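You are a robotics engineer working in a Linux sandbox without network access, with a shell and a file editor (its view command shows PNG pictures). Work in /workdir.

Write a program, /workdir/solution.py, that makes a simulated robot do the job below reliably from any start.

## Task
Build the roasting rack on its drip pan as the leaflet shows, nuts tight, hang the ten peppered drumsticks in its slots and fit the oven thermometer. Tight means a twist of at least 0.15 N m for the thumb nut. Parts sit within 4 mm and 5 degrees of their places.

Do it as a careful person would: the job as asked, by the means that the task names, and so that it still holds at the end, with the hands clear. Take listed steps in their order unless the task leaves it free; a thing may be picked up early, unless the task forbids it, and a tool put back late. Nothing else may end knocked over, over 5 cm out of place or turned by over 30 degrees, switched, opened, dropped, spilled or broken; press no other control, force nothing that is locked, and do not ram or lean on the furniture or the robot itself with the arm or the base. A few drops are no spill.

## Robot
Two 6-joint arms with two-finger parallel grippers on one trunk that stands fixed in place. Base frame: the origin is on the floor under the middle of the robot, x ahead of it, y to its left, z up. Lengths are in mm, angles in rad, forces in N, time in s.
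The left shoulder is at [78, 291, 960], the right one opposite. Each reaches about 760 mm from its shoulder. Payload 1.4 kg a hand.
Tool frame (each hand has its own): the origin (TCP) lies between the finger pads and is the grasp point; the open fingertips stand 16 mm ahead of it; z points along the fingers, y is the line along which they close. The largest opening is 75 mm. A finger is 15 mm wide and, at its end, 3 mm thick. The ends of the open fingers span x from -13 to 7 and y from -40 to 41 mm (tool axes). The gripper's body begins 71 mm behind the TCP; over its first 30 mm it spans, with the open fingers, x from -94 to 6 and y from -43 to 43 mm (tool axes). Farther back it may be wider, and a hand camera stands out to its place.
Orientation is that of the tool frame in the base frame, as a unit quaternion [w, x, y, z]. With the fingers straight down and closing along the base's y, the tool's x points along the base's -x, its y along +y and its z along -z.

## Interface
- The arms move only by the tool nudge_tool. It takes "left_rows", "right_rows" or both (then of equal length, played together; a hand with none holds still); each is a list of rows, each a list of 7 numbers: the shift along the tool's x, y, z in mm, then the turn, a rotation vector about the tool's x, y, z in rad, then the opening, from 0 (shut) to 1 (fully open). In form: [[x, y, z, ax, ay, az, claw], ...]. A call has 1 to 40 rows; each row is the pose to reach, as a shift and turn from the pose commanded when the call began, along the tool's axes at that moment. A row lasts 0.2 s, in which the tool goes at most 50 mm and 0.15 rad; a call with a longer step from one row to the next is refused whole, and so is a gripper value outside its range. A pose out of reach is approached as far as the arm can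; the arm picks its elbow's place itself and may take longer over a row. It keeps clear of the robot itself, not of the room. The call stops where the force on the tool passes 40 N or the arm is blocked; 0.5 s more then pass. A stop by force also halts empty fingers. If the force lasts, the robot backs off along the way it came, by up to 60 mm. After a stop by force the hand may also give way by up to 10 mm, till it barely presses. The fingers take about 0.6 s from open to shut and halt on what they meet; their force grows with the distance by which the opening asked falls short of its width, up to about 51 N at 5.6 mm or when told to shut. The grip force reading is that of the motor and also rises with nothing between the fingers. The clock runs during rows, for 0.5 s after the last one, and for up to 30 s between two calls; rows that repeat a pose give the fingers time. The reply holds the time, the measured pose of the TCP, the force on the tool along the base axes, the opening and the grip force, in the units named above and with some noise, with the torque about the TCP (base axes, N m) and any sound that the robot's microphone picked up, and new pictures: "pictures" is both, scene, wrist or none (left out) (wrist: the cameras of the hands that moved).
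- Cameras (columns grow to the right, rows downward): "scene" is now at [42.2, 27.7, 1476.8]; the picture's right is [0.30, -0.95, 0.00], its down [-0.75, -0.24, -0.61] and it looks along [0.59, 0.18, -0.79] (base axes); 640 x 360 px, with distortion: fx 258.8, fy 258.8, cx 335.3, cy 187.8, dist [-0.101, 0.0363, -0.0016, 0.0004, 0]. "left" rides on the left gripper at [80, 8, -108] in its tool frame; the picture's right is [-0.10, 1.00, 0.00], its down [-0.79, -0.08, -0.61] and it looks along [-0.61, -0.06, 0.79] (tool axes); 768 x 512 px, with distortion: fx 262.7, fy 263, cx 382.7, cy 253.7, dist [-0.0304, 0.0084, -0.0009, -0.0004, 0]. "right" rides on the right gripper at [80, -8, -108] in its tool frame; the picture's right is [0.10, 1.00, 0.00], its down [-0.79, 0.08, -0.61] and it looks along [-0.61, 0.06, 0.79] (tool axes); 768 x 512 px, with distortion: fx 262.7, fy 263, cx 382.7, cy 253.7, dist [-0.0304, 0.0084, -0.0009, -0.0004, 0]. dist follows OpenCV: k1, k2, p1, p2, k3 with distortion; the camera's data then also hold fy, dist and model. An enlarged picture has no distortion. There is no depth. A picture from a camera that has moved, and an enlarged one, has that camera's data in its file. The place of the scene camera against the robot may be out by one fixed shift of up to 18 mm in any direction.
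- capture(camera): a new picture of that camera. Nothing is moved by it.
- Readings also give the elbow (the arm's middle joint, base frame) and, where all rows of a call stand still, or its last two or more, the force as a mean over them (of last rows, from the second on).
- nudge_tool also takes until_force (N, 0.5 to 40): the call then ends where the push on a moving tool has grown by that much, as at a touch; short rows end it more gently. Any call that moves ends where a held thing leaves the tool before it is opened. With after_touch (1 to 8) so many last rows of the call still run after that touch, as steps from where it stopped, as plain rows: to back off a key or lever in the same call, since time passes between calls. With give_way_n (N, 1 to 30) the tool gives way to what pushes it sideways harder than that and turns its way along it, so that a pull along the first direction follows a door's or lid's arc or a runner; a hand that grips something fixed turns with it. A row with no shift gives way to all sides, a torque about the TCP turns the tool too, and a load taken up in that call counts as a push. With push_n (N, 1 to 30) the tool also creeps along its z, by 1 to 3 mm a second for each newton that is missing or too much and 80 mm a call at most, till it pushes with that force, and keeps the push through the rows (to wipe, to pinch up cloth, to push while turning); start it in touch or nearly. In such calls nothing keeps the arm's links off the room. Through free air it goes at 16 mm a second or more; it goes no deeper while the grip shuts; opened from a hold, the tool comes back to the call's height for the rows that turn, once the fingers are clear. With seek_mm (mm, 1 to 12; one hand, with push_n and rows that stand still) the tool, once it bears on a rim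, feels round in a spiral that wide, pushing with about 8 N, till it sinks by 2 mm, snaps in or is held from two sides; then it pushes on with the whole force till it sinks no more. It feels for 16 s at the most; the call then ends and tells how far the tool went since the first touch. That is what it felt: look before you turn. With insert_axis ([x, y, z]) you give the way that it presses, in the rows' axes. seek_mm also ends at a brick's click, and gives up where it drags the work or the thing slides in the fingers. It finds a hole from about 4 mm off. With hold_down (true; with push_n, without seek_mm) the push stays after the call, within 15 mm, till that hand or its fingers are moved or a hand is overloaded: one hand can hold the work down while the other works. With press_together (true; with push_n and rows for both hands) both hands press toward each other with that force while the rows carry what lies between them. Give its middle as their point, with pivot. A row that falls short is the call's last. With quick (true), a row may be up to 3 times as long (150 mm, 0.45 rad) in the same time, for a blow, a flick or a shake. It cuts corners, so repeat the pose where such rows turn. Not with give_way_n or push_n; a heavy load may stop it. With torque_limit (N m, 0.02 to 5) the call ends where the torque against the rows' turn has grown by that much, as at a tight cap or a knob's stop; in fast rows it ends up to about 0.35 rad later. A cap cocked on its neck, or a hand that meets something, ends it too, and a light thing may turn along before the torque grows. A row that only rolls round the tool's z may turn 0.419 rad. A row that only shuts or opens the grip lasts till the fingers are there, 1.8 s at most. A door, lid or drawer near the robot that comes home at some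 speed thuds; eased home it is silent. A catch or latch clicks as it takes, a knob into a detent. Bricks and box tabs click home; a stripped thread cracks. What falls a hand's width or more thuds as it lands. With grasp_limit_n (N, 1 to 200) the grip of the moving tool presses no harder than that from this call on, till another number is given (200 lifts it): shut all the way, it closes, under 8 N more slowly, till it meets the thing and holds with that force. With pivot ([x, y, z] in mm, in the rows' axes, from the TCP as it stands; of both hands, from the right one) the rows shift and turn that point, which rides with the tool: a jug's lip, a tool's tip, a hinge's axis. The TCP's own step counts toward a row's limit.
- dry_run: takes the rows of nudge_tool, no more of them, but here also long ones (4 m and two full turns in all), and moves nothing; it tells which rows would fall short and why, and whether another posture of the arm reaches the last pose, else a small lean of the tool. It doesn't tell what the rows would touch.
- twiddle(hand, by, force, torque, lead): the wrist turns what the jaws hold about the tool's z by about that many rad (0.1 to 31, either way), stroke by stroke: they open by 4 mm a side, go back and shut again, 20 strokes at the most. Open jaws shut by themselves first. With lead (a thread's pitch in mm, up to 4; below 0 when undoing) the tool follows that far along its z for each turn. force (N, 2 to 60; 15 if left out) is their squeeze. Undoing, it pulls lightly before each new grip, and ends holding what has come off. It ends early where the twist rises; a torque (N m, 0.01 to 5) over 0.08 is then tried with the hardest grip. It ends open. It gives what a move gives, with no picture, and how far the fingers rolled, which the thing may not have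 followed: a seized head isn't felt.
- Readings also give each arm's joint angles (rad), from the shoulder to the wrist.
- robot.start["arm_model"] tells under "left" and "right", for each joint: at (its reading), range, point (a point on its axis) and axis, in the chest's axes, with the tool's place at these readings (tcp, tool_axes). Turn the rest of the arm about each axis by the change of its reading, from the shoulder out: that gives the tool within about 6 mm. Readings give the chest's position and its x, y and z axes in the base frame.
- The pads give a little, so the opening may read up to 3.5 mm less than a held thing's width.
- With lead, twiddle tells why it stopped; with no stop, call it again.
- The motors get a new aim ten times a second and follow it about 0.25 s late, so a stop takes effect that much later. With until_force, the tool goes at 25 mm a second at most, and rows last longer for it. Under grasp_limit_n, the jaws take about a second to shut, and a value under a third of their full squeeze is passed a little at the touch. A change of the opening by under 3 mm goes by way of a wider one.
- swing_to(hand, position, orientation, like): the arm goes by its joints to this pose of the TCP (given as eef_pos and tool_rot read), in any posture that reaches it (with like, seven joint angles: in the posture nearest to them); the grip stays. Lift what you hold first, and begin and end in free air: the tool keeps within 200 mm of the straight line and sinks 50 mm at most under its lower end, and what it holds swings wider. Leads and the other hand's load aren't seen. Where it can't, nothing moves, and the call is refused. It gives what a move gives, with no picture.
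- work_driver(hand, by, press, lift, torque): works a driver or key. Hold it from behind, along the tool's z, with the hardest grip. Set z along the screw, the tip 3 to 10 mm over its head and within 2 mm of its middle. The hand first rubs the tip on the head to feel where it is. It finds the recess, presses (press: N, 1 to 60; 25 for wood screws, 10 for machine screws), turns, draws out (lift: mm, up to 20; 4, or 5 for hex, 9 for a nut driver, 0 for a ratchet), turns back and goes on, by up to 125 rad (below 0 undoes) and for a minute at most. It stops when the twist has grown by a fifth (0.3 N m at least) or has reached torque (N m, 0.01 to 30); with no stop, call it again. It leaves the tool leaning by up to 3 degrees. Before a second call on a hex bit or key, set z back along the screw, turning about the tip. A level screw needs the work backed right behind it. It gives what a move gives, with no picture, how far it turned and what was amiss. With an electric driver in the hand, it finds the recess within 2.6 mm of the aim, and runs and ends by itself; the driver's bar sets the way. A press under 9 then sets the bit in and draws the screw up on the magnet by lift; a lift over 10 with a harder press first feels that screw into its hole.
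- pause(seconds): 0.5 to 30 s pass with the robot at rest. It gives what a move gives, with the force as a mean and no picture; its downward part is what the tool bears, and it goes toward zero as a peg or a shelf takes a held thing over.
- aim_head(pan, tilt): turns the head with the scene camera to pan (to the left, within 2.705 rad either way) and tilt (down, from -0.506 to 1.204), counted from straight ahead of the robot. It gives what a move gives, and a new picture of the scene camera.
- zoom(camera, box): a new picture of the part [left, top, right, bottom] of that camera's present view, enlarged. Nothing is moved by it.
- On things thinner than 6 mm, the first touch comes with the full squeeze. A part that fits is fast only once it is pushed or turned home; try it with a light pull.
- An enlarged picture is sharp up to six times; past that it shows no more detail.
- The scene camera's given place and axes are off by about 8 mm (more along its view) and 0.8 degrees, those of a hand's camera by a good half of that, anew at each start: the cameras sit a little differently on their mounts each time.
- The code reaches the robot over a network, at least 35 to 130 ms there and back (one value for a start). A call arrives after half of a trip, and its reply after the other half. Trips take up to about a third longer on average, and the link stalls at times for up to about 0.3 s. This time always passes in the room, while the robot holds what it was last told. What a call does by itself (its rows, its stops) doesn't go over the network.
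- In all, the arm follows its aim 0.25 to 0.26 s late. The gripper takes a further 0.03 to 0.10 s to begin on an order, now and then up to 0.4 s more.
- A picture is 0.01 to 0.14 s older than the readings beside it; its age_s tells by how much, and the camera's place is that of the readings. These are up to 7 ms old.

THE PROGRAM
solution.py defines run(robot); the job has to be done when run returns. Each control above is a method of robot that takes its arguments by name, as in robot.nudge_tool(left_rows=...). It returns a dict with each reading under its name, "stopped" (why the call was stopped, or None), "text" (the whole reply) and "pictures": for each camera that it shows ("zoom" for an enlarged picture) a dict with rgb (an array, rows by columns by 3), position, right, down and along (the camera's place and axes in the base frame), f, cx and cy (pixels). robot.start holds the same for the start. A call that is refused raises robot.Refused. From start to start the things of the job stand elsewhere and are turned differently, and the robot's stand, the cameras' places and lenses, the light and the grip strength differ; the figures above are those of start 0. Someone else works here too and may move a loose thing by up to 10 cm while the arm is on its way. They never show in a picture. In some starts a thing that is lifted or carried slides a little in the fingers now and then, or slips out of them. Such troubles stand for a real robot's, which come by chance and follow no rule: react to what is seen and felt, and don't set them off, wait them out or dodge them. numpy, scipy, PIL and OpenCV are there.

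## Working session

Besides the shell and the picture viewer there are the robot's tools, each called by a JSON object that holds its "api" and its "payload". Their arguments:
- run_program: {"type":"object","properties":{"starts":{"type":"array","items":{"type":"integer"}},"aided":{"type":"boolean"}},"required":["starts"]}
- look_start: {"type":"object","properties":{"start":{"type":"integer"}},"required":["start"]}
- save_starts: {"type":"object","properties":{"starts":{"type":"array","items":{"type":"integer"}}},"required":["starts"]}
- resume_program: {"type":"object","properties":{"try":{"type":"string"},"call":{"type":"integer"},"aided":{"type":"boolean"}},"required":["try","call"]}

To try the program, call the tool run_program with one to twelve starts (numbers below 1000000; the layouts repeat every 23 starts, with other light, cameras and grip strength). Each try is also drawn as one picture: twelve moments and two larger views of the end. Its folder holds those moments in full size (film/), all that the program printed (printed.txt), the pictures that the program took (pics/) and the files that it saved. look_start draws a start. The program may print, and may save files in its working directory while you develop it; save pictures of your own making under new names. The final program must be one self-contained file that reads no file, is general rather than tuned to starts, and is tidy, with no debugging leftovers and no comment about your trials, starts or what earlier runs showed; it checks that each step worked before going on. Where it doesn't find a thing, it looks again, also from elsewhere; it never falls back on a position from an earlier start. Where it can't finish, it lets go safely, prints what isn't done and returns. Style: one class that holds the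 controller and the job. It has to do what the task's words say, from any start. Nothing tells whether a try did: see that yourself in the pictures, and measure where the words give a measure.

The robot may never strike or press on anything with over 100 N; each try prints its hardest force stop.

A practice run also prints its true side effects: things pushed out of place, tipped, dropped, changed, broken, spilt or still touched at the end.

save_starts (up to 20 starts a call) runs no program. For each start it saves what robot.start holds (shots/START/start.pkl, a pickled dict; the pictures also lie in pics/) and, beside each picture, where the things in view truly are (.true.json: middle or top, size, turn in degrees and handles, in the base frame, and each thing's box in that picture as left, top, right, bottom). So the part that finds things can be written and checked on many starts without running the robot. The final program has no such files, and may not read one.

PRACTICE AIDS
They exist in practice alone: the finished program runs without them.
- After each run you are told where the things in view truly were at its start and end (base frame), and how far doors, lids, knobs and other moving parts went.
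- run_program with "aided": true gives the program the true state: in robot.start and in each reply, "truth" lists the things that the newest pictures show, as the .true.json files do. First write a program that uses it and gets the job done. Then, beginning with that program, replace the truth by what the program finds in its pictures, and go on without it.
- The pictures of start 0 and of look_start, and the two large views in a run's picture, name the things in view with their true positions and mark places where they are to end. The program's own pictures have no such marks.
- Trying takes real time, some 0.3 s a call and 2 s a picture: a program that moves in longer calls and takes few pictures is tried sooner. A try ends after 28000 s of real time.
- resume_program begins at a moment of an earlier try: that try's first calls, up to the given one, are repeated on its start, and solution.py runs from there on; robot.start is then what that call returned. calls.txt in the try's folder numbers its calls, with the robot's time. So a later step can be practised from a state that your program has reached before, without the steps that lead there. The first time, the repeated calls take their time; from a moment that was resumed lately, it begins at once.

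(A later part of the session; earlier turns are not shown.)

```bash
cd /workdir/src; cat c_parts.py | head -c 29800
```

```text
# The parts. Each has its z axis along its length, pointing up once it is fitted.

def leg_edges(eye, step):
    corners = np.array([[1, 1], [-1, 1], [-1, -1], [1, -1]]) * LEG_HALF
    edges = [line_edges((*corner, 0), (*corner, LEG_LENGTH), int(30 / step) + 2) for corner in corners
             if ((eye[:2] - corner) * corner > 0).any()]
    for z, shows in ((0, eye[2] < 0), (LEG_LENGTH, eye[2] > LEG_LENGTH)):
        end = rectangle_edges((0, 0, z), (LEG_HALF, LEG_HALF), step)
        edges.append(end[faces(eye, end) | shows])
    tip = LEG_LENGTH + STUD_LENGTH
    stud = turned_edges(((LEG_LENGTH + 2, 2.9), (tip, 2.9)), eye, step, ((tip, 2.9),))
    return np.vstack(edges + [stud])


def turned_edges(profile, eye, step, rings):
    """What shows from the eye of a turned shape: the outline of its (height, radius) profile, and these rings."""
    heights, radii = np.array(profile, float).T
    edges = [np.zeros((0, 6))] + [ring_edges((0, 0, z), radius, int(6 * radius / step) + 4) for z, radius in rings]
    for (low, inner), (high, outer) in zip(profile, profile[1:]):
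        cosine = (inner + (eye[2] - low) * (outer - inner) / max(high - low, 1e-3)) / max(np.hypot(*eye[:2]), 1e-3)
        if high - low > 1 and abs(cosine) < 1:
            for angle in np.arctan2(eye[1], eye[0]) + np.array([-1, 1]) * np.arccos(cosine):
                outward = np.array([np.cos(angle), np.sin(angle), 0])
                edges.append(line_edges(inner * outward + low * UP, outer * outward + high * UP, int((high - low) / step) + 1))
    edges = np.vstack(edges)
    sight = eye - edges[:, :3]
    passed = edges[:, None, :3] + (sight / np.linalg.norm(sight, axis=1)[:, None])[:, None] * np.geomspace(1.5, 110, 22)[:, None]
    width = np.interp(passed[..., 2], heights, radii, left=0, right=0)
    hidden = (np.hypot(passed[..., 0], passed[..., 1]) < width - 0.3) & (passed[..., 2] < heights[-1] - 0.1)
    edges = edges[~hidden.any(1)]
    # Edges that fall together in the picture count once.
    across = unit(np.cross(eye, UP + 1e-3))
    cells = edges[:, :3] @ np.c_[across, np.cross(across, unit(eye))] // (0.8 * step)
    return edges[np.unique(cells @ [1, 1000], return_index=True)[1]]


def turned(profile, rings, flatness=1.0):
    """The outline function of a turned shape, which may be flattened along its x axis."""
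    sizes = np.array([flatness, 1, 1])
    return lambda eye, step: turned_edges(profile, eye / sizes, step, rings) * np.tile(sizes, 2)


def plate_edges(eye, step):
    outline = plate_outline(3 * step)
    boss = turned_edges(((0, BOSS_RADIUS), (BOSS_HEIGHT, BOSS_RADIUS)), eye, step, ((BOSS_HEIGHT, BOSS_RADIUS),))
    return np.vstack([outline[~faces(eye, outline)], boss] + [ring_edges((*corner, 0), 4, 10) for corner in CORNERS])


def socket_edges(eye, step):
    return np.vstack([rectangle_edges((0, 0, 0), (half, half), step) for half in (10.5, 6.6)])


def best_guess(random, sight, tips, misses):
    """The change of a part's place that is most likely to let its tips in, after they were stopped at these offsets.

    The place is least sure along the line of sight."""
    if not misses:
        return np.zeros(6)
    along = unit(sight * [1, 1, 0])
    spread = np.array([np.r_[1.0 * along, 0, 0, 0], np.r_[0.65 * np.cross(UP, along), 0, 0, 0], [0, 0, 0, 0, 0, 0.003]])
    changes = random.normal(size=(1500, 3)) * random.choice([1, 1, 2.2], (1500, 1)) @ spread
    offsets = changes[:, None, :2] + changes[:, None, 5:] * np.cross(UP, tips)[:, :2]

    def chances(tried):
        return 0.85 * np.exp(-np.linalg.norm(offsets - tried[:, None], axis=-1).max(-1) ** 4)

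    return changes[np.argmax(chances(offsets[:300]) @ np.prod(1 - chances(np.array(misses)), 0))]


def grey(colour):
    return (colour[..., 1] > 0.85 * colour[..., 0]) & (colour[..., 2] > 0.85 * colour[..., 1])


def pale(colour):
    bright = colour[..., 1] > 0.6 * np.percentile(colour[..., 1], 99)
    return bright & (colour[..., 1] > 0.75 * colour[..., 0]) & (colour[..., 2] > 0.73 * colour[..., 1])


def red(colour):
    return (colour[..., 1] < 0.75 * colour[..., 0]) & (colour[..., 2] > 0.8 * colour[..., 1])


def holds_on(solids, grips, spins=(0,)):
    """Ways to hold a part, as tool poses in its frame, in runs of leans from 0 to 350 degrees.

    A grip is: which solid, the height on the axis, the width there, how far ahead of the TCP it lies, a cost,
    and the degrees by which the jaws are tilted toward the part's axis, if they are. Shut hard, jaws that are
    aslant square the part up."""
    rows, about, lean = grid(np.arange(len(grips)), np.array(spins) * DEG, np.arange(0, 360, 10) * DEG)
    solid, height, width, depth, cost, tilt = np.array([(*grip, 0)[:6] for grip in grips], float)[rows].T
    takes, tools = (frame(height[:, None] * UP, spin(0, each * DEG) @ pointing(about, lean)) @ frame(-depth[:, None] * UP)
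                    for each in (tilt, np.round(tilt / 90) * 90))
    for k, tool in enumerate(takes):
        balls = gripper_balls("left", width[k] + 3)
        others = [box(frame((0, 0, z)), half, radius) for j, (z, half, radius) in enumerate(solids) if j != solid[k]]
        own = [box(frame((0, 0, z)), half, radius) for z, half, radius in solids]
        centres = placed(tool, balls[:, :3])
        gaps = np.where(balls[:, 2] < -60, distances(centres, own) - 4, distances(centres, others)) - balls[:, 3]
        cost[k] += np.inf if gaps.min() < 2 else 0
    return Record(takes=takes, tools=tools, heights=height, widths=width, costs=cost, aslant=tilt % 90 != 0)


def planned(part, hold, tool, end, place, final):
    """A move: a part is taken at a tool pose and brought, at another, to a place. The holds of both hands are counted through."""
    holds = part.kind.holds
    hand, hold = divmod(hold, len(holds.costs))
    return Record(part=part, hand=HANDS[hand], height=holds.heights[hold], width=holds.widths[hold],
                  tool=tool, end=end, place=place, final=final)


def end_on(kind, holds):
    """Whether a hand's camera sees a part, at these poses in the tool frame, along its axis, so that its tilt does not show."""
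    return np.abs(unit(placed(inverse(holds), [CAMERA_PLACE])[..., 0, :] - kind.middle * UP)[..., 2]) > 0.89


def kind_of(name, solids, grips=((0, 0, 0, 0, 0),), spins=(0,), **traits):
    usual = dict(count=1, alike=24, landmark=0, squeeze=200, lift=40, depth=16, hover=16, tries=7, tolerance=4, on_top=True, plain=0.33)
    return Record(name=name, solids=solids, holds=holds_on(solids, grips, spins), **{**usual, **traits})


# outline: its edges as seen from a place. solids: swollen boxes (height of the middle, half sizes, swelling).
# tint: a colour that makes up the share 'tinted' within reach of the height 'middle' on its axis; busy: the reach
# within which it shows edges. rests: the tilts, in degrees, at which it can lie, with the height of that middle and
# the headings that look different; wobble: how far off such a tilt it may be. alike: into how many like sectors a
# turn about its axis falls. landmark: one in how many of its edges helps to place a camera while it is loose.
# squeeze and lift: the force and the height with which it is picked up.
# depth: how far it slips into its place; mouth: the edges of what it slips into or over; hover: the gap from which
# it is lined up, so many tries at the most. doubt: the spread of its pose once it is in its place; tolerance: how far off that it may be seen;
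# on_top: whether only what shows of it over the plate counts there; plain: the least score with which it shows.
LEG = kind_of("leg", count=4, outline=leg_edges, solids=((75, (6, 6, 75), 0.5), (156, (0, 0, 7), 2)),
              tint=grey, middle=148, reach=6, tinted=0.2, busy=5, landmark=1,
              rests=((90, 6, range(0, 360, 5)),), wobble=0.008, alike=4,
              grips=((0, 115, 12, 6, 0), (0, 100, 12, 11, 0.5), (0, 85, 12, 11, 1)), weight=0.15, lift=72,
              depth=SOCKET_TOP - PAN_FLOOR, mouth=socket_edges, hover=38, doubt=(2, 2, 3, 0.008, 0.008, 0.02), tolerance=7,
              on_top=False, plain=0.17)
# The hand's camera has to see a held leg's foot.
LEG.holds.costs += np.clip(np.arccos(unit(inverse(LEG.holds.tools)[:, :3, 3] - CAMERA_PLACE) @ CAMERA_AXIS) / DEG - 34, 0, 6) ** 2 / 4
PLATE = kind_of("plate", outline=plate_edges, solids=((-1.5, (156, 68, 0), 2), (12, (0, 0, 4), 12)),
                tint=grey, middle=0, reach=60, tinted=0.75, busy=8, landmark=1,
                rests=((0, 14, range(0, 180, 3)),), wobble=0.008, alike=2,
                grips=((1, 16, 24, 6, 0),), spins=range(0, 180, 45), weight=0.8, doubt=(0.7, 0.7, 2, 0.012, 0.012, 0.005))
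NUT = kind_of("nut", count=4, solids=((7.5, (4, 4, 0), 8),),
              outline=turned(((0, 7.9), (5.6, 7.9), (5.6, 11.9), (14, 11.9), (14.8, 11)), ((0, 3.25), (0, 7.9), (5.7, 11.9), (14.8, 10.95), (14.8, 3.25))),
              middle=10, rests=((0, 10, [0]), (90, 12, range(0, 360, 20)), (180, 5, [0]), (57.5, 12.2, range(0, 360, 15))), wobble=0.04,
              grips=((0, 10, 24, 9, 0), (0, 10, 24, 11.5, 1.2), (0, 10, 24, 14, 3), (0, 7.5, 15, 9, 4, 90), (0, 7.5, 15, 9, 4, -90)),
              weight=0.03, depth=6.7, mouth=turned(((-13, 2.85), (-1, 2.85), (0, 2.2)), ((-13, 4), (0, 2.2))),
              doubt=(0.7, 0.7, 3, 0.003, 0.003, 0.01))
DRUMSTICK = kind_of("drumstick", count=10,
                    outline=turned(((-114, 8), (-108, 16.7), (-98, 21.4), (-86, 23.4), (-74, 22.2), (-62, 18.7), (-48, 14), (-34, 9.5),
                                    (-22, 7.4), (-8, 6.9), (-1, 7), (0, 11), (3.5, 14.2), (11.7, 14.2), (16, 10.5)),
                                   ((-114, 8), (0, 11), (16, 10.5)), 0.855),
                    solids=((8, (4, 4, 0), 9), (-20, (0, 0, 16), 7), (-55, (0, 0, 5), 15), (-86, (0, 0, 5), 22)),
                    tint=pale, middle=-80, reach=12, tinted=0.5, busy=16, landmark=5,
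                    rests=((93, 18.5, range(0, 360, 6)),), wobble=0.008,
                    grips=[(0, KNUCKLE, 28, 8, 2 * np.sqrt(abs(tilt)), tilt) for tilt in (0, 15, -15, 27, -27)], weight=0.1, squeeze=4.5, lift=6,
                    doubt=(2, 7, 0.4, 0.012, 0.012, 0.25), tolerance=2.8, plain=0.27)
# A drumstick has least far to swing in the fingers if its thick end lies on the camera's side.
DRUMSTICK.holds.costs += 8 * (DRUMSTICK.holds.tools[:, 2, 0] > 0)
THERMOMETER = kind_of("thermometer", solids=((33, (0, 0, 31), 2.5), (73, (13, 13, 0), 7)),
                      outline=turned(((0, 0.5), (4, 2), (66, 2), (68, 22), (80, 22)), ((68, 22), (80, 22))),
                      tint=grey, middle=73, reach=22, tinted=0.05, busy=14,
                      rests=((72, 23, range(0, 360, 8)), (90, 22, range(0, 360, 8)), (180, 7, [0]), (63, 28, range(0, 360, 8)),
                             (160, 13, range(0, 360, 30))), wobble=0.05,
                      grips=((1, 74, 44, 6, 0), (1, 74, 44, 12, 0.8), (0, 55, 4, 12, 2), (0, 45, 4, 9, 0.5), (0, 25, 4, 9, 1),
                             (0, 8, 4, 11, 3), *((0, 8 + abs(tilt) * 0.6, 4, 12, 6, tilt) for tilt in (-38, -30, 30, 38))),
                      weight=0.04, lift=80,
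                      depth=STEM_LENGTH, mouth=turned(((-BOSS_HEIGHT, BOSS_RADIUS), (0, BOSS_RADIUS)), ((0, BOSS_RADIUS), (0, 2.6))),
                      hover=14, tries=3, doubt=(0.8, 0.8, 2.5, 0.02, 0.02, 0.01))
THERMOMETER.holds.costs += 3 * end_on(THERMOMETER, inverse(THERMOMETER.holds.tools))
POST = kind_of("post", outline=turned(((0, 12), (70, 12)), ((70, 12), (70, 3.5))), solids=((32, (3, 3, 28), 10),),
               tint=red, middle=68, reach=8, tinted=0.3, busy=8, landmark=3, rests=((0, 68, [0]),), wobble=0.005)

# Where a leg can stand: in the holders moulded on the mat, and in the pan's sockets.
HOLDERS, SOCKETS = frame(np.array(grid((-35, 30), (-335, -400), [MAT_TOP])).T), frame(np.c_[CORNERS, np.full(4, PAN_FLOOR)])
# The leaflet's steps: each part with its place on the pan.
STEPS = ([(LEG, socket) for socket in SOCKETS] + [(PLATE, frame((0, 0, PLATE_TOP)))]
         + [(NUT, frame((*corner, PLATE_TOP))) for corner in CORNERS]
         + [(DRUMSTICK, frame((x, y, PLATE_TOP), spin(2, np.pi / 2))) for y in (SLOT_SEAT, -SLOT_SEAT) for x in SLOTS]
         + [(THERMOMETER, frame((0, 0, PLATE_TOP + BOSS_HEIGHT - STEM_LENGTH)))])


def part_at(kind, pose, fitted=False):
    return Record(kind=kind, pose=pose, fitted=fitted, tight=False, allowance=0)


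def resting_spread(kind):
    return np.diag([3.5, 3.5, {"nut": 2.5, "drumstick": 0.5}.get(kind.name, 1), kind.wobble, kind.wobble, 0.07]) ** 2


def part_edges(kind, pose, eye, step):
    return edges_at(pose, kind.outline(placed(inverse(pose), [eye])[0], step))


def part_boxes(kind, pose):
    return [box(pose @ frame((0, 0, z)), half, radius) for z, half, radius in kind.solids]


def part_balls(kind, pose):
    balls = []
    for z, half, radius in kind.solids:
        slim = max(half[:2]) < 8
        spans = [np.zeros(1) if slim and axis < 2 else np.linspace(-size, size, int(np.ceil(size / (6 if slim else 14))) + 1)
                 for axis, size in enumerate(half)]
        centres = placed(pose, np.array(grid(*spans)).T + z * UP)
        balls.append(np.c_[centres, np.full(len(centres), radius + slim * 1.2 * half[0])])
    return np.vstack(balls)


def surroundings(kind, pose, margin):
    """Points that enclose a part, with a margin."""
    balls = part_balls(kind, pose)
    return (balls[:, None, :3] + np.vstack([np.eye(3), -np.eye(3)]) * (balls[:, None, 3:] + margin)).reshape(-1, 3)


def knuckle_of(poses):
    return poses[..., :3, 3] + KNUCKLE * poses[..., :3, 2]


def hanging(knuckles, across):
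    """The poses of drumsticks that swing down from their knuckles about these axes."""
    forward = unit(np.cross(across, UP))
    axes = np.stack([forward, across, np.cross(forward, across)], -1)
    return frame(knuckles - KNUCKLE * axes[..., 2], axes)


def swung(view, pose):
    """A held drumstick's pose in the tool frame, swung and shifted between the pads to where the view shows it."""
    swing, aside, slip = grid(np.arange(-48, 49, 3) * DEG, np.arange(-12, 13, 3) * DEG, np.arange(-6, 7, 3))
    knuckles = knuckle_of(pose) + slip[:, None] * np.cross((0, 1, 0), CAMERA_AXIS)
    poses = frame(knuckles, spin(0, aside) @ spin(1, swing) @ pose[:3, :3]) @ frame(-KNUCKLE * UP)
    scores = pose_scores(view, edge_field(view.soft, 2.5), DRUMSTICK, poses)
    return poses[np.argmax(scores - 0.06 * np.hypot(swing, 2 * aside) - 0.004 * np.abs(slip))]


def knuckle_holds(knuckles, headings, leans):
    return frame(knuckles, pointing(headings, leans)) @ frame((0, 0, -8))


def nut_holds(nut, headings, lean):
    """Tool poses round an upright nut, at which the fingertips stay just above its underside."""
    return frame(nut[:3, 3] + (5 + 7 * np.cos(lean) + 8 * np.sin(lean)) * UP, pointing(headings, lean)) @ frame((2, 0, -9))


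def middle_of(kind, poses):
    return poses[..., :3, 3] + kind.middle * poses[..., :3, 2]


def posed(kind, middles, axes):
    return frame(middles - kind.middle * axes[..., 2], axes)


def moved_about_middle(kind, pose, change):
    return posed(kind, middle_of(kind, pose) + change[..., :3], turn(change[..., 3:]) @ pose[..., :3, :3])


def rested(kind, pose):
    """The pose, tilted about its middle to the nearest way of resting."""
    tilt = np.arccos(np.clip(pose[2, 2], -1, 1))
    nearest = min((rest[0] * DEG for rest in kind.rests), key=lambda rest: abs(rest - tilt))
    return moved_about_middle(kind, pose, np.r_[0, 0, 0, (nearest - tilt) * unit(np.cross(UP, pose[:3, 2]))])


def pose_scores(view, field, kind, poses, step=5):
    """How well the part, at each of these poses, explains edges in the view."""
    eyes = ((view.pose[:3, 3] - poses[:, :3, 3])[:, None] @ poses[:, :3, :3])[:, 0]
    sectors = np.round(5 * eyes / np.linalg.norm(eyes, axis=1)[:, None]) @ [1, 16, 256]
    scores = np.zeros(len(poses))
    for sector in np.unique(sectors):
        group = sectors == sector
        scores[group] = edge_scores(view, field, edges_at(poses[group], kind.outline(eyes[group].mean(0), step)))
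    return scores


def fit_part(views, kind, pose, spread, boxes=(), reaches=(5, 3, 2)):
    """Fits a part's pose, of which the spread is given about its middle, to its edges in the views."""
    outlines = {}
    for view in views:
        edges = kind.outline(placed(inverse(pose), [view.pose[:3, 3]])[0], 2.5)
        outlines[id(view)] = edges[in_sight(view.pose[:3, 3], placed(pose, edges[:, :3]), boxes)]
    fit = fit_edges(views, lambda change, view: edges_at(moved_about_middle(kind, pose, change), outlines[id(view)]), spread, reaches)
    fit.pose = moved_about_middle(kind, pose, fit.values)
    return fit


def apart(kind, poses, scores, gap, most):
    """The best poses, no two of which are alike."""
    ends = np.hstack([middle_of(kind, poses), 30 * poses[:, :3, 2]])
    chosen, scores = [], scores.copy()
    while len(chosen) < most and scores.max(initial=-1) > 0:
        chosen.append(np.argmax(scores))
        scores[np.linalg.norm(ends - ends[chosen[-1]], axis=1) < gap] = -1
    return poses[chosen]


def search(view, kind, spots, random, most):
    """Parts that rest at any of these spots on the ground, as fits, the best first."""
    if not len(spots):
        return []
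    scale = view.focal / np.median(np.linalg.norm(spots - view.pose[:3, 3], axis=1))
    if kind is NUT:
        return search_nuts(view, spots, scale, random, most + 2)
    field, shown = edge_field(view.soft, max(1, 0.9 * scale)), view.mask == 0
    tinted = cv2.GaussianBlur((kind.tint(view.soft + 4) & shown).astype(np.float32), (0, 0), kind.reach * scale / 2)
    busy = cv2.GaussianBlur(np.linalg.norm(field, axis=2) * shown, (0, 0), kind.busy * scale)
    likely = ((tinted > kind.tinted) & (busy > 0.03 + 0.5 / kind.busy) | (len(spots) < 600)).astype(np.uint8)
    poses = []
    for tilt, height, headings in kind.rests:
        pixels = project(view, spots + height * UP)
        middles = spots[(sample(likely, pixels) > 0) & in_view(view, pixels)] + height * UP
        poses += [posed(kind, middles, spin(2, heading * DEG) @ spin(1, tilt * DEG)) for heading in headings]
    poses = np.concatenate(poses)
    if not len(poses):
        return []
    poses = apart(kind, poses, pose_scores(view, edge_field(view.soft, 2 * scale), kind, poses, 9), 14, 6 * most + 24)
    for size in (1, 0.5):
        tried = moved_about_middle(kind, poses[:, None], size * random.normal(size=(len(poses), 40, 6)) * [2, 2, 0, 0, 0, 0.05])
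        scores = pose_scores(view, field, kind, tried.reshape(-1, 4, 4)).reshape(-1, 40)
        poses = tried[np.arange(len(poses)), scores.argmax(1)]
    fits = [fit_part([view], kind, pose, resting_spread(kind), (), (3, 2, 2)) for pose in apart(kind, poses, scores.max(1), 10, 2 * most + 6)]
    for fit in fits:
        fit.score = pose_scores(view, field, kind, fit.pose[None], 2.5)[0]
    return sorted(fits, key=lambda fit: -fit.score)


def search_nuts(view, spots, scale, random, most):
    """The same for nuts, at a scale in pixels per mm. Each patch of brass is tried in every way of resting."""
    brass = cv2.GaussianBlur(np.clip(np.log((view.soft[..., 1] + 3) / (view.soft[..., 2] + 3)), 0.3, 1.3), (0, 0), 0.5 * scale)
    rough, fine = edge_field(np.float32(40 * scale) * brass[..., None], scale), edge_field(view.soft * np.float32(max(1, scale / 3)), max(1, scale / 2))
    pixels = project(view, spots + 9 * UP)
    patches = sample(cv2.GaussianBlur(brass, (0, 0), 5 * scale) - cv2.GaussianBlur(brass, (0, 0), 14 * scale), pixels) * in_view(view, pixels)
    fits = []
    while len(fits) < most and patches.max() > 0.06:
        away = np.linalg.norm(pixels - pixels[patches.argmax()], axis=1) / scale
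        near = spots[np.argsort(away)[:min(200, (away < 11).sum())]]
        poses = np.array([posed(NUT, near + height * UP, spin(2, heading * DEG) @ spin(1, tilt * DEG))
                          for tilt, height, headings in NUT.rests for heading in headings])
        for field, size in ((rough, 0.8), (fine, 0.4), (fine, 0)):
            scores = pose_scores(view, field, NUT, poses.reshape(-1, 4, 4), 2.5).reshape(poses.shape[:2])
            poses = poses[np.arange(len(poses)), scores.argmax(1)]
            poses = moved_about_middle(NUT, poses[:, None], size * random.normal(size=(len(poses), 60, 6)) * [2, 2, 0, 0, 0, 0.12])
        tried = [fit_part([view], NUT, pose, resting_spread(NUT)) for pose in poses[np.argsort(-scores.max(1))[:14], 0]]
        for fit in tried:
            fit.score = pose_scores(view, fine, NUT, fit.pose[None], 2.5)[0] + patches.max() - 0.2
        fits.append(max(tried, key=lambda fit: fit.score + fit.share))
        patches[away < 17] = 0
    return sorted(fits, key=lambda fit: -fit.score)


def refit(view, kind, pose, spread, boxes, random):
    """Fits a part that should be near a pose, also if it is some way off."""
    fit = fit_part([view], kind, pose, spread, boxes)
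    for stages in (((2, 3), (0.8, 2), (0.4, 1.2)), ((5, 5), (2, 3), (0.8, 2), (0.4, 1.2))):
        if fit.share < 0.85:
            changes = np.zeros((1, 6))
            for size, blur in stages:
                changes = changes[random.integers(len(changes), size=800)] + size * random.multivariate_normal(np.zeros(6), spread, 800)
                scores = pose_scores(view, edge_field(view.soft, blur * view.scale), kind, moved_about_middle(kind, pose, changes))
                changes = changes[np.argsort(-scores)[:20]]
            second = fit_part([view], kind, moved_about_middle(kind, pose, changes[0]), 2 * spread, boxes, (4, 3, 2))
            oddness = np.sqrt(changes[0] @ np.linalg.solve(spread, changes[0]))
            fit = second if second.share > fit.share + 0.04 + 0.018 * oddness else fit
    return fit


def fit_in_place(view, kind, pose, boxes, random):
    """Fits a part that should be in its place on the rack; the fit also has a score of how plainly it shows."""
    eye, doubt = view.pose[:3, 3], np.array(kind.doubt)

    def shown(at):
        edges = part_edges(kind, at, eye, 2)
        return edges[in_sight(eye, edges[:, :3], boxes) & (edges[:, 2] > PLATE_TOP - 2 if kind.on_top else True)]

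    edges, shifts = shown(pose), random.uniform(-3, 3, (1500, 3)) * doubt[:3]
    if len(edges) < 12:
        return Record(pose=pose, score=0)
    for blur in (1.4, 0.7):
        field = edge_field(view.soft, blur * view.scale)
        scores = edge_scores(view, field, edges_at(frame(shifts), edges[::len(edges) // 150 + 1])) - 0.003 * np.linalg.norm(shifts, axis=1)
        best = shifts[np.argsort(-scores)[:20]]
        shifts = best[random.integers(20, size=400)] + random.normal(size=(400, 3)) * np.minimum(doubt[:3] / 2, 1)
    fit = fit_part([view], kind, shifted(pose, best[0]), np.minimum(doubt, 2), boxes, (3, 2, 2))
    fit.score = edge_scores(view, field, shown(fit.pose)[None])[0]
    if kind is DRUMSTICK:
        # The knuckle is lighter than the plate between the slots.
        spots = placed(fit.pose, ring_edges((0, 0, 14), 7, 24)[:, :3]), np.array(grid(pose[0, 3] + np.array([-27, 27]), pose[1, 3] * np.linspace(0.4, 1.3, 9), [PLATE_TOP])).T
        knuckle, plate = (np.median(sample(view.soft, project(view, each))[:, 1]) for each in spots)
        fit.score *= knuckle > 1.08 * plate
    return fit


def standing_leg(view, stand, play):
    """The pose of a leg at a stand, in which it can lean by so much; None if it does not show. Only its top is grey: its sides mirror."""
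    edges = LEG.outline(placed(inverse(stand), [view.pose[:3, 3]])[0], 1.5)
    poses = stand @ frame(axes=turn(np.array(grid(*[np.arange(-play, play + 0.001, 0.004)] * 2, [0])).T))
    tops = placed(poses, np.array(grid((-4, 0, 4), (-4, 0, 4), [LEG_LENGTH])).T)
    poses = poses[grey(sample(view.soft, project(view, tops)) + 4).mean(1) > 0.75]
    on_top, field = edges[:, 2] > LEG_LENGTH - 1, edge_field(view.soft, 1)
    scores = sum(edge_scores(view, field, edges_at(poses, edges[some])) for some in (on_top, ~on_top & (edges[:, 2] > 35)))
    return poses[scores.argmax()] if scores.max(initial=0) > 0.5 else None


def lying_leg(view, pose):
    """A lying leg's pose, with the stud at the end where it shows; None unless it is grey all along and, but for the pan, not beside."""
    along = placed(pose, np.linspace(8, LEG_LENGTH - 8, 16)[:, None] * UP) + 5 * UP
    flanks = (along[:, None] + np.array([[-18], [18]]) * np.cross(UP, pose[:3, 2])).reshape(-1, 3)
    inside, beside = (grey(sample(view.soft, project(view, each)) + 4) for each in (along, flanks))
    if inside.mean() < 0.75 or (beside & ~over_pan(flanks)).mean() > 0.3:
        return None
    shifts = frame(np.array(grid(np.arange(-1, 1.1), np.arange(-2, 2.1), np.arange(-3, 3.1))).T)
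    both, scores = [pose, pose @ frame(LEG_LENGTH * UP, spin(0, np.pi))], []
    for each in both:
        edges = LEG.outline(placed(inverse(each), [view.pose[:3, 3]])[0], 1.5)
        scores.append(edge_scores(view, edge_field(view.soft, 1), edges_at(each @ shifts, edges[edges[:, 2] > LEG_LENGTH + 1])).max())
    return both[np.argmax(scores)]


def traced_to_foot(view, hold):
    """A held leg's pose, turned between the pads till its foot lies where its near face is first seen to end."""
    edges = part_edges(LEG, hold, view.pose[:3, 3], 0.6)
    across = (np.abs(edges[:, 4]) > 0.7) & (np.abs(edges[:, 1] - hold[1, 3]) < 4)
    foot = edges[across & (np.abs(placed(inverse(hold), edges[:, :3])[:, 2]) < 0.1), :3]
    if not len(foot):
        return hold
    turns = frame((0, 0, 8), spin(1, np.arange(-0.13, 0.1, 0.002))) @ frame((0, 0, -8))
    colours = sample(view.soft, project(view, placed(turns, foot))).mean(1)
    steps = colours[9:-3] - colours[3:-9]
    sudden = np.flatnonzero(np.linalg.norm(2 * steps - colours[12:] + colours[:-12], axis=1) > 5.5)
    if not len(sudden):
        return hold
    return turns[6 + sudden[0] + np.argmax(np.linalg.norm(steps[sudden[0]:sudden[0] + 14], axis=1))] @ hold


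def find_leaflet(view):
    """The pose of the leaflet, a grey card that leans back on the yellow wood behind the mat."""
    x, y, yaw = grid(np.arange(195, 300, 4), np.arange(-120, 121, 4), np.arange(-21, 22, 1.5) * DEG)
    poses = frame(np.c_[x, y, np.full(len(x), TABLE_TOP + 2)], spin(2, yaw) @ spin(1, -60 * DEG))
    field = edge_field(np.log(view.soft + 10) @ np.float32([[150], [0], [-150]]), 1.5)
    return poses[np.argmax(edge_scores(view, field, edges_at(poses, rectangle_edges((148, 0, 0), (148, 210), 30))))]


def finger_boxes(opening):
    """The fingers, in the tool frame."""
    return [block((back, side * (opening / 2 + 1) - (side < 0) * thick, low), (7, side * (opening / 2 + 1) + (side > 0) * thick, high))
            for side in (-1, 1) for low, high, back, thick in ((0, 15, -12, 3), (-15, 0, -25, 6), (-40, -15, -45, 12))]


RACK = corners_of((-170, -95, PAN_FLOOR), (170, 95, PLATE_TOP + 20))
UNSEEN = ("ground", "pan", "leaflet", "robot", "unexplored")
FIXTURES = UNSEEN + ("holders", "sockets")
```

```bash
cd /workdir/dev; cat t78.py; echo ------; cat t80.py; echo ------; cat x11.py; echo -----; grep -h "fitted thermometer" ../runs/0{19,20}_start*/log.txt | cut -c1-200 | head -20; grep -n "def joint_margin" -A12 ../src/a_geo.py; grep -n "def gripper_balls" -A22 ../src/a_geo.py; grep -n "JAW_ROOM =\|JAW_ROOM," ../src/a_geo.py
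```

```text
from mock import *
n=int(sys.argv[1])
b=Mock(n,NUTS.get(n,())); b.quiet=True; b.get_ready()
b.forget(b.known(LEG)+b.known(DRUMSTICK)+b.known(PLATE))
for k,pl in STEPS[:-1]: b.parts.append(Record(kind=k,pose=pl,fitted=True,tight=True,allowance=0))
th=b.known(THERMOMETER)[0]; print(n,desc(th),'tip',th.pose[:3,3])
boxes=b.boxes(skip=(th,))
for height,depth in ((8,11),(14,12),(20,12),(26,12),(32,12)):
  for tilt in (0,-20,20,-30,30,-40):
    about,lean=grid(np.arange(0,360,5)*DEG,np.arange(0,360,2.5)*DEG)
    loc=frame(height*UP,spin(0,tilt*DEG)@pointing(0*about,lean))@frame(-depth*UP)
    tools=th.pose@frame(axes=spin(2,about))@loc
    tools=tools[(tools[:,2,2]<-0.1)&(np.abs(tools[:,2,1])<0.72)]
    tools=tools[b.margin('right',b.solve('right',tools))>0.07]
    if not len(tools): continue
    ways=np.stack([tools,shifted(tools,32*UP),b.backed_off(tools,50)],1)
    c=b.strain('right',ways,boxes,20,least=0.3); c1=b.strain('right',ways[:,:1],boxes,20,least=0.3)
    k=c.argmin()
    if np.isfinite(c1).any(): print(height,tilt,np.isfinite(c1).sum(),np.isfinite(c).sum(),'%.1f'%c[k],hl(tools[k]))
------
from mock import *
import mock
mock.PANS.update({20:(440,30),21:(490,30),22:(390,80)})
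mock.THERM.update({20:(127,-533,747,180,0),21:(-163,-370,772,72,-103),22:(136,-430,767,64,171),6:(212,-316,747,180,0),8:(181,-489,747,180,0),13:(5,-535,747,180,0),19:(163,-312,771,66,162),2:(174,-340,769,64,-142),3:(152,-341,771,64,178),14:(-136,-365,772,64,-8),11:(-202,-414,762,90,-157)})
_t=mock.truth0; mock.truth0=lambda n:_t(min(n,19))
for n in map(int,sys.argv[1:]):
    b=Mock(n,NUTS.get(n,())); b.quiet=True; b.get_ready()
    b.forget(b.known(LEG)+b.known(DRUMSTICK)+b.known(PLATE))
    for k,pl in STEPS[:-1]: b.parts.append(Record(kind=k,pose=pl,fitted=True,tight=True,allowance=0))
    b.quiet=False; print(n); t=time.time()
    try: b.insist(b.fit,*STEPS[-1])
    except Trouble as e: print('FAILED',e)
    print('   cpu %d'%(time.time()-t),flush=True)
------
def experiment(s):
    s.say('layout',s.layout()); s.cap=3700
    fit=s.fit; made=set()
    def fit_with_checkpoints(kind,goal):
        name={'nut':'plate','drumstick':'nuts','thermometer':'hung'}.get(kind.name)
        if name and name not in made: made.add(name); s.__dict__.pop('fit'); s.checkpoint(name); s.fit=fit_with_checkpoints
        fit(kind,goal)
    s.fit=fit_with_checkpoints
    try: s.work()
    finally:
        s.cap=1e9; s.face(RACK); s.say('FINAL',s.true('drum'),s.true('therm'),s.true('nut'),s.true('leg'),s.true('plate')); print([k.name for k,g in STEPS if not s.done(k,g)])
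-----
[1120 2349s]   fitted thermometer scene 0.07 [ -1.2   5.3 868.1] off [-1.2  5.3  2.1] [ 0.3 -0.2  0. ] TRUE [([220.5, -425.2, 780.0], -74.0, 180)]
[1213 2676s]   fitted thermometer scene 0.48 [  1.8   1.3 864.3] off [ 1.8  1.3 -1.7] [-0.2  0.5 -0. ] TRUE [([-1.2, 1.1, 908.0], 142.0, 0)]
[1393 3016s]   fitted thermometer scene 0.06 [  3.6   0.3 874.1] off [3.6 0.3 8.1] [-0.1 -0.1 -0. ] TRUE [([167.0, -402.0, 758.0], -72.0, 65)]
[1466 3185s]   fitted thermometer scene 0.06 [  3.3   1.7 874. ] off [3.3 1.7 8. ] [0.1 0.  0. ] TRUE [([167.0, -402.0, 758.0], -72.0, 65)]
[1551 3453s]   fitted thermometer scene 0.06 [  3.5  -0.2 873.9] off [ 3.5 -0.2  7.9] [-0.1 -0.  -0. ] TRUE [([167.0, -402.0, 758.0], -72.0, 65)]
[1579 3532s]   fitted thermometer scene 0.06 [  3.5   1.2 874.2] off [3.5 1.2 8.2] [ 0.  -0.1 -0. ] TRUE [([167.0, -402.0, 758.0], -72.0, 65)]
[1598 3593s]   fitted thermometer scene 0.07 [  3.5   2.2 873.1] off [3.5 2.2 7.1] [-0. -0. -0.] TRUE [([167.0, -402.0, 758.0], -72.0, 65)]
[1631 3694s]   fitted thermometer scene 0.07 [  3.9   0.9 873.9] off [3.9 0.9 7.9] [-0.  -0.1 -0. ] TRUE [([167.0, -402.0, 758.0], -72.0, 65)]
[1212 2547s]   fitted thermometer scene 0.08 [  2.9   4.3 873.1] off [2.9 4.3 7.1] [-0.2 -0.3  0. ] TRUE [([324.0, -389.0, 780.0], 48.0, 180)]
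[1225 2561s]   fitted thermometer scene 0.07 [  2.8   3.  874.1] off [2.8 3.  8.1] [-0.1 -0.1  0. ] TRUE [([324.0, -389.0, 780.0], 48.0, 180)]
[1238 2576s]   fitted thermometer scene 0.08 [  3.6   4.7 872.8] off [3.6 4.7 6.8] [-0.2 -0.1 -0. ] TRUE [([324.0, -389.0, 780.0], 48.0, 180)]
[1257 2628s]   fitted thermometer scene 0.08 [  2.8   5.1 872.9] off [2.8 5.1 6.9] [-0.2 -0.1 -0. ] TRUE [([324.0, -389.0, 780.0], 48.0, 180)]
[1276 2679s]   fitted thermometer scene 0.07 [  3.4  -3.8 873. ] off [ 3.4 -3.8  7. ] [ 0.7 -0.2 -0. ] TRUE [([324.0, -389.0, 780.0], 48.0, 180)]
[1294 2705s]   fitted thermometer scene 0.08 [  2.9   3.8 874.2] off [2.9 3.8 8.2] [-0.3 -0.1  0. ] TRUE [([324.0, -389.0, 780.0], 48.0, 180)]
[1315 2766s]   fitted thermometer scene 0.07 [  3.1  -3.4 873.5] off [ 3.1 -3.4  7.5] [ 0.   0.1 -0. ] TRUE [([324.0, -389.0, 780.0], 48.0, 180)]
[1169 2416s]   fitted thermometer scene 0.43 [  1.4   0.3 865.7] off [ 1.4  0.3 -0.3] [0.2 0.8 0. ] TRUE [([0.6, -1.1, 908.0], -126.0, 0)]
[1217 2443s]   fitted thermometer scene 0.43 [  1.4   0.5 865.5] off [ 1.4  0.5 -0.5] [0.2 0.8 0. ] TRUE [([0.6, -1.1, 908.0], -126.0, 0)]
[1077 2242s]   fitted thermometer scene 0.51 [  2.4  -0.6 864.6] off [ 2.4 -0.6 -1.4] [0.1 0.6 0. ] TRUE [([0.5, 0.8, 908.0], -64.0, 0)]
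[1129 2278s]   fitted thermometer scene 0.50 [  1.2  -0.8 866. ] off [ 1.2 -0.8  0. ] [0.1 0.7 0. ] TRUE [([0.5, 0.8, 908.0], -64.0, 0)]
[1515 3030s]   fitted thermometer scene 0.38 [  1.8  -1.  865.5] off [ 1.8 -1.  -0.5] [-0.  -0.3 -0. ] TRUE [([4.1, 0.7, 908.0], -86.0, 0)]
185:def joint_margin(joints):
186-    """How far the joints are from their ends; near full stretch, 100 mm of reach to spare count as 1 rad."""
187-    spare = 0.645 * ((joints[..., 2] - FOREARM_BEND) ** 2 - 0.04)
188-    return np.nan_to_num(np.minimum(np.minimum(joints - JOINT_LOW, JOINT_HIGH - joints).min(-1), spare), nan=-1)
189-
190-
191-def gravity_torques(joints, load):
192-    frames = link_frames(joints)
193-    torques = np.zeros(joints.shape)
194-    for link, mass, centre in LINK_MASSES + ((6, load, (0, 0, 0)),):
195-        centre = placed(frames[link], [centre])[..., 0, :]
196-        for k in range(min(link, 5) + 1):
197-            moment = np.cross(centre - frames[k][..., :3, 3], -9.81e-3 * mass * UP)
216:def gripper_balls(hand, opening):
217-    """Balls (x, y, z, radius) that fill the hand, in the tool frame."""
218-    balls = []
219-    for z, thickness, back, count in ((14, 3.4, -5, 3), (8, 4, -10, 3), (2, 5, -16, 4), (-5, 7, -22, 4),
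220-                                      (-13, 9, -29, 4), (-22, 13, -37, 4), (-33, 18, -50, 4), (-52, 32, -92, 4)):
221-        radius = thickness / 2
222-        for y in (-opening / 2 - radius, opening / 2 + radius):
223-            balls.append(balls_along((6 - radius, y, z), (back + radius, y, z), radius, count))
224-    balls += [balls_along((-80, y, -84), (-8, y, -84), 17, 4) for y in (-30, 0, 30)]
225-    balls += [balls_along((-44, 0, -112), (-44, 0, -166), 32, 3), balls_along((-4, 0, -120), (64, 0, -120), 9, 6),
226-              [[85, -8 * MIRROR[hand], -116, 17]]]
227-    return np.vstack(balls)
228-
229-
230-ARM_BALLS = ((2, balls_along((-55, 0, 30), (-60, 0, 245), 42, 5)),
231-             (3, np.array([[0, 0, 37, 38], [-58, 0, 74, 40], [-20, 0, 74, 36]])))
232-
233-
234-def box(pose, half, radius=0.0):
235-    """An obstacle: a box of these half sizes, swollen by a radius."""
236-    extent = np.abs(pose[:3, :3]) @ half + radius
237-    return Record(into=inverse(pose), half=np.array(half, float), radius=radius, low=pose[:3, 3] - extent, high=pose[:3, 3] + extent)
238-
32:FULL_OPENING, JAW_ROOM, REGRASP_COST = 75.0, 16.0, 1.5grep: ../runs/019_start*/log.txt: No such file or directory
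```

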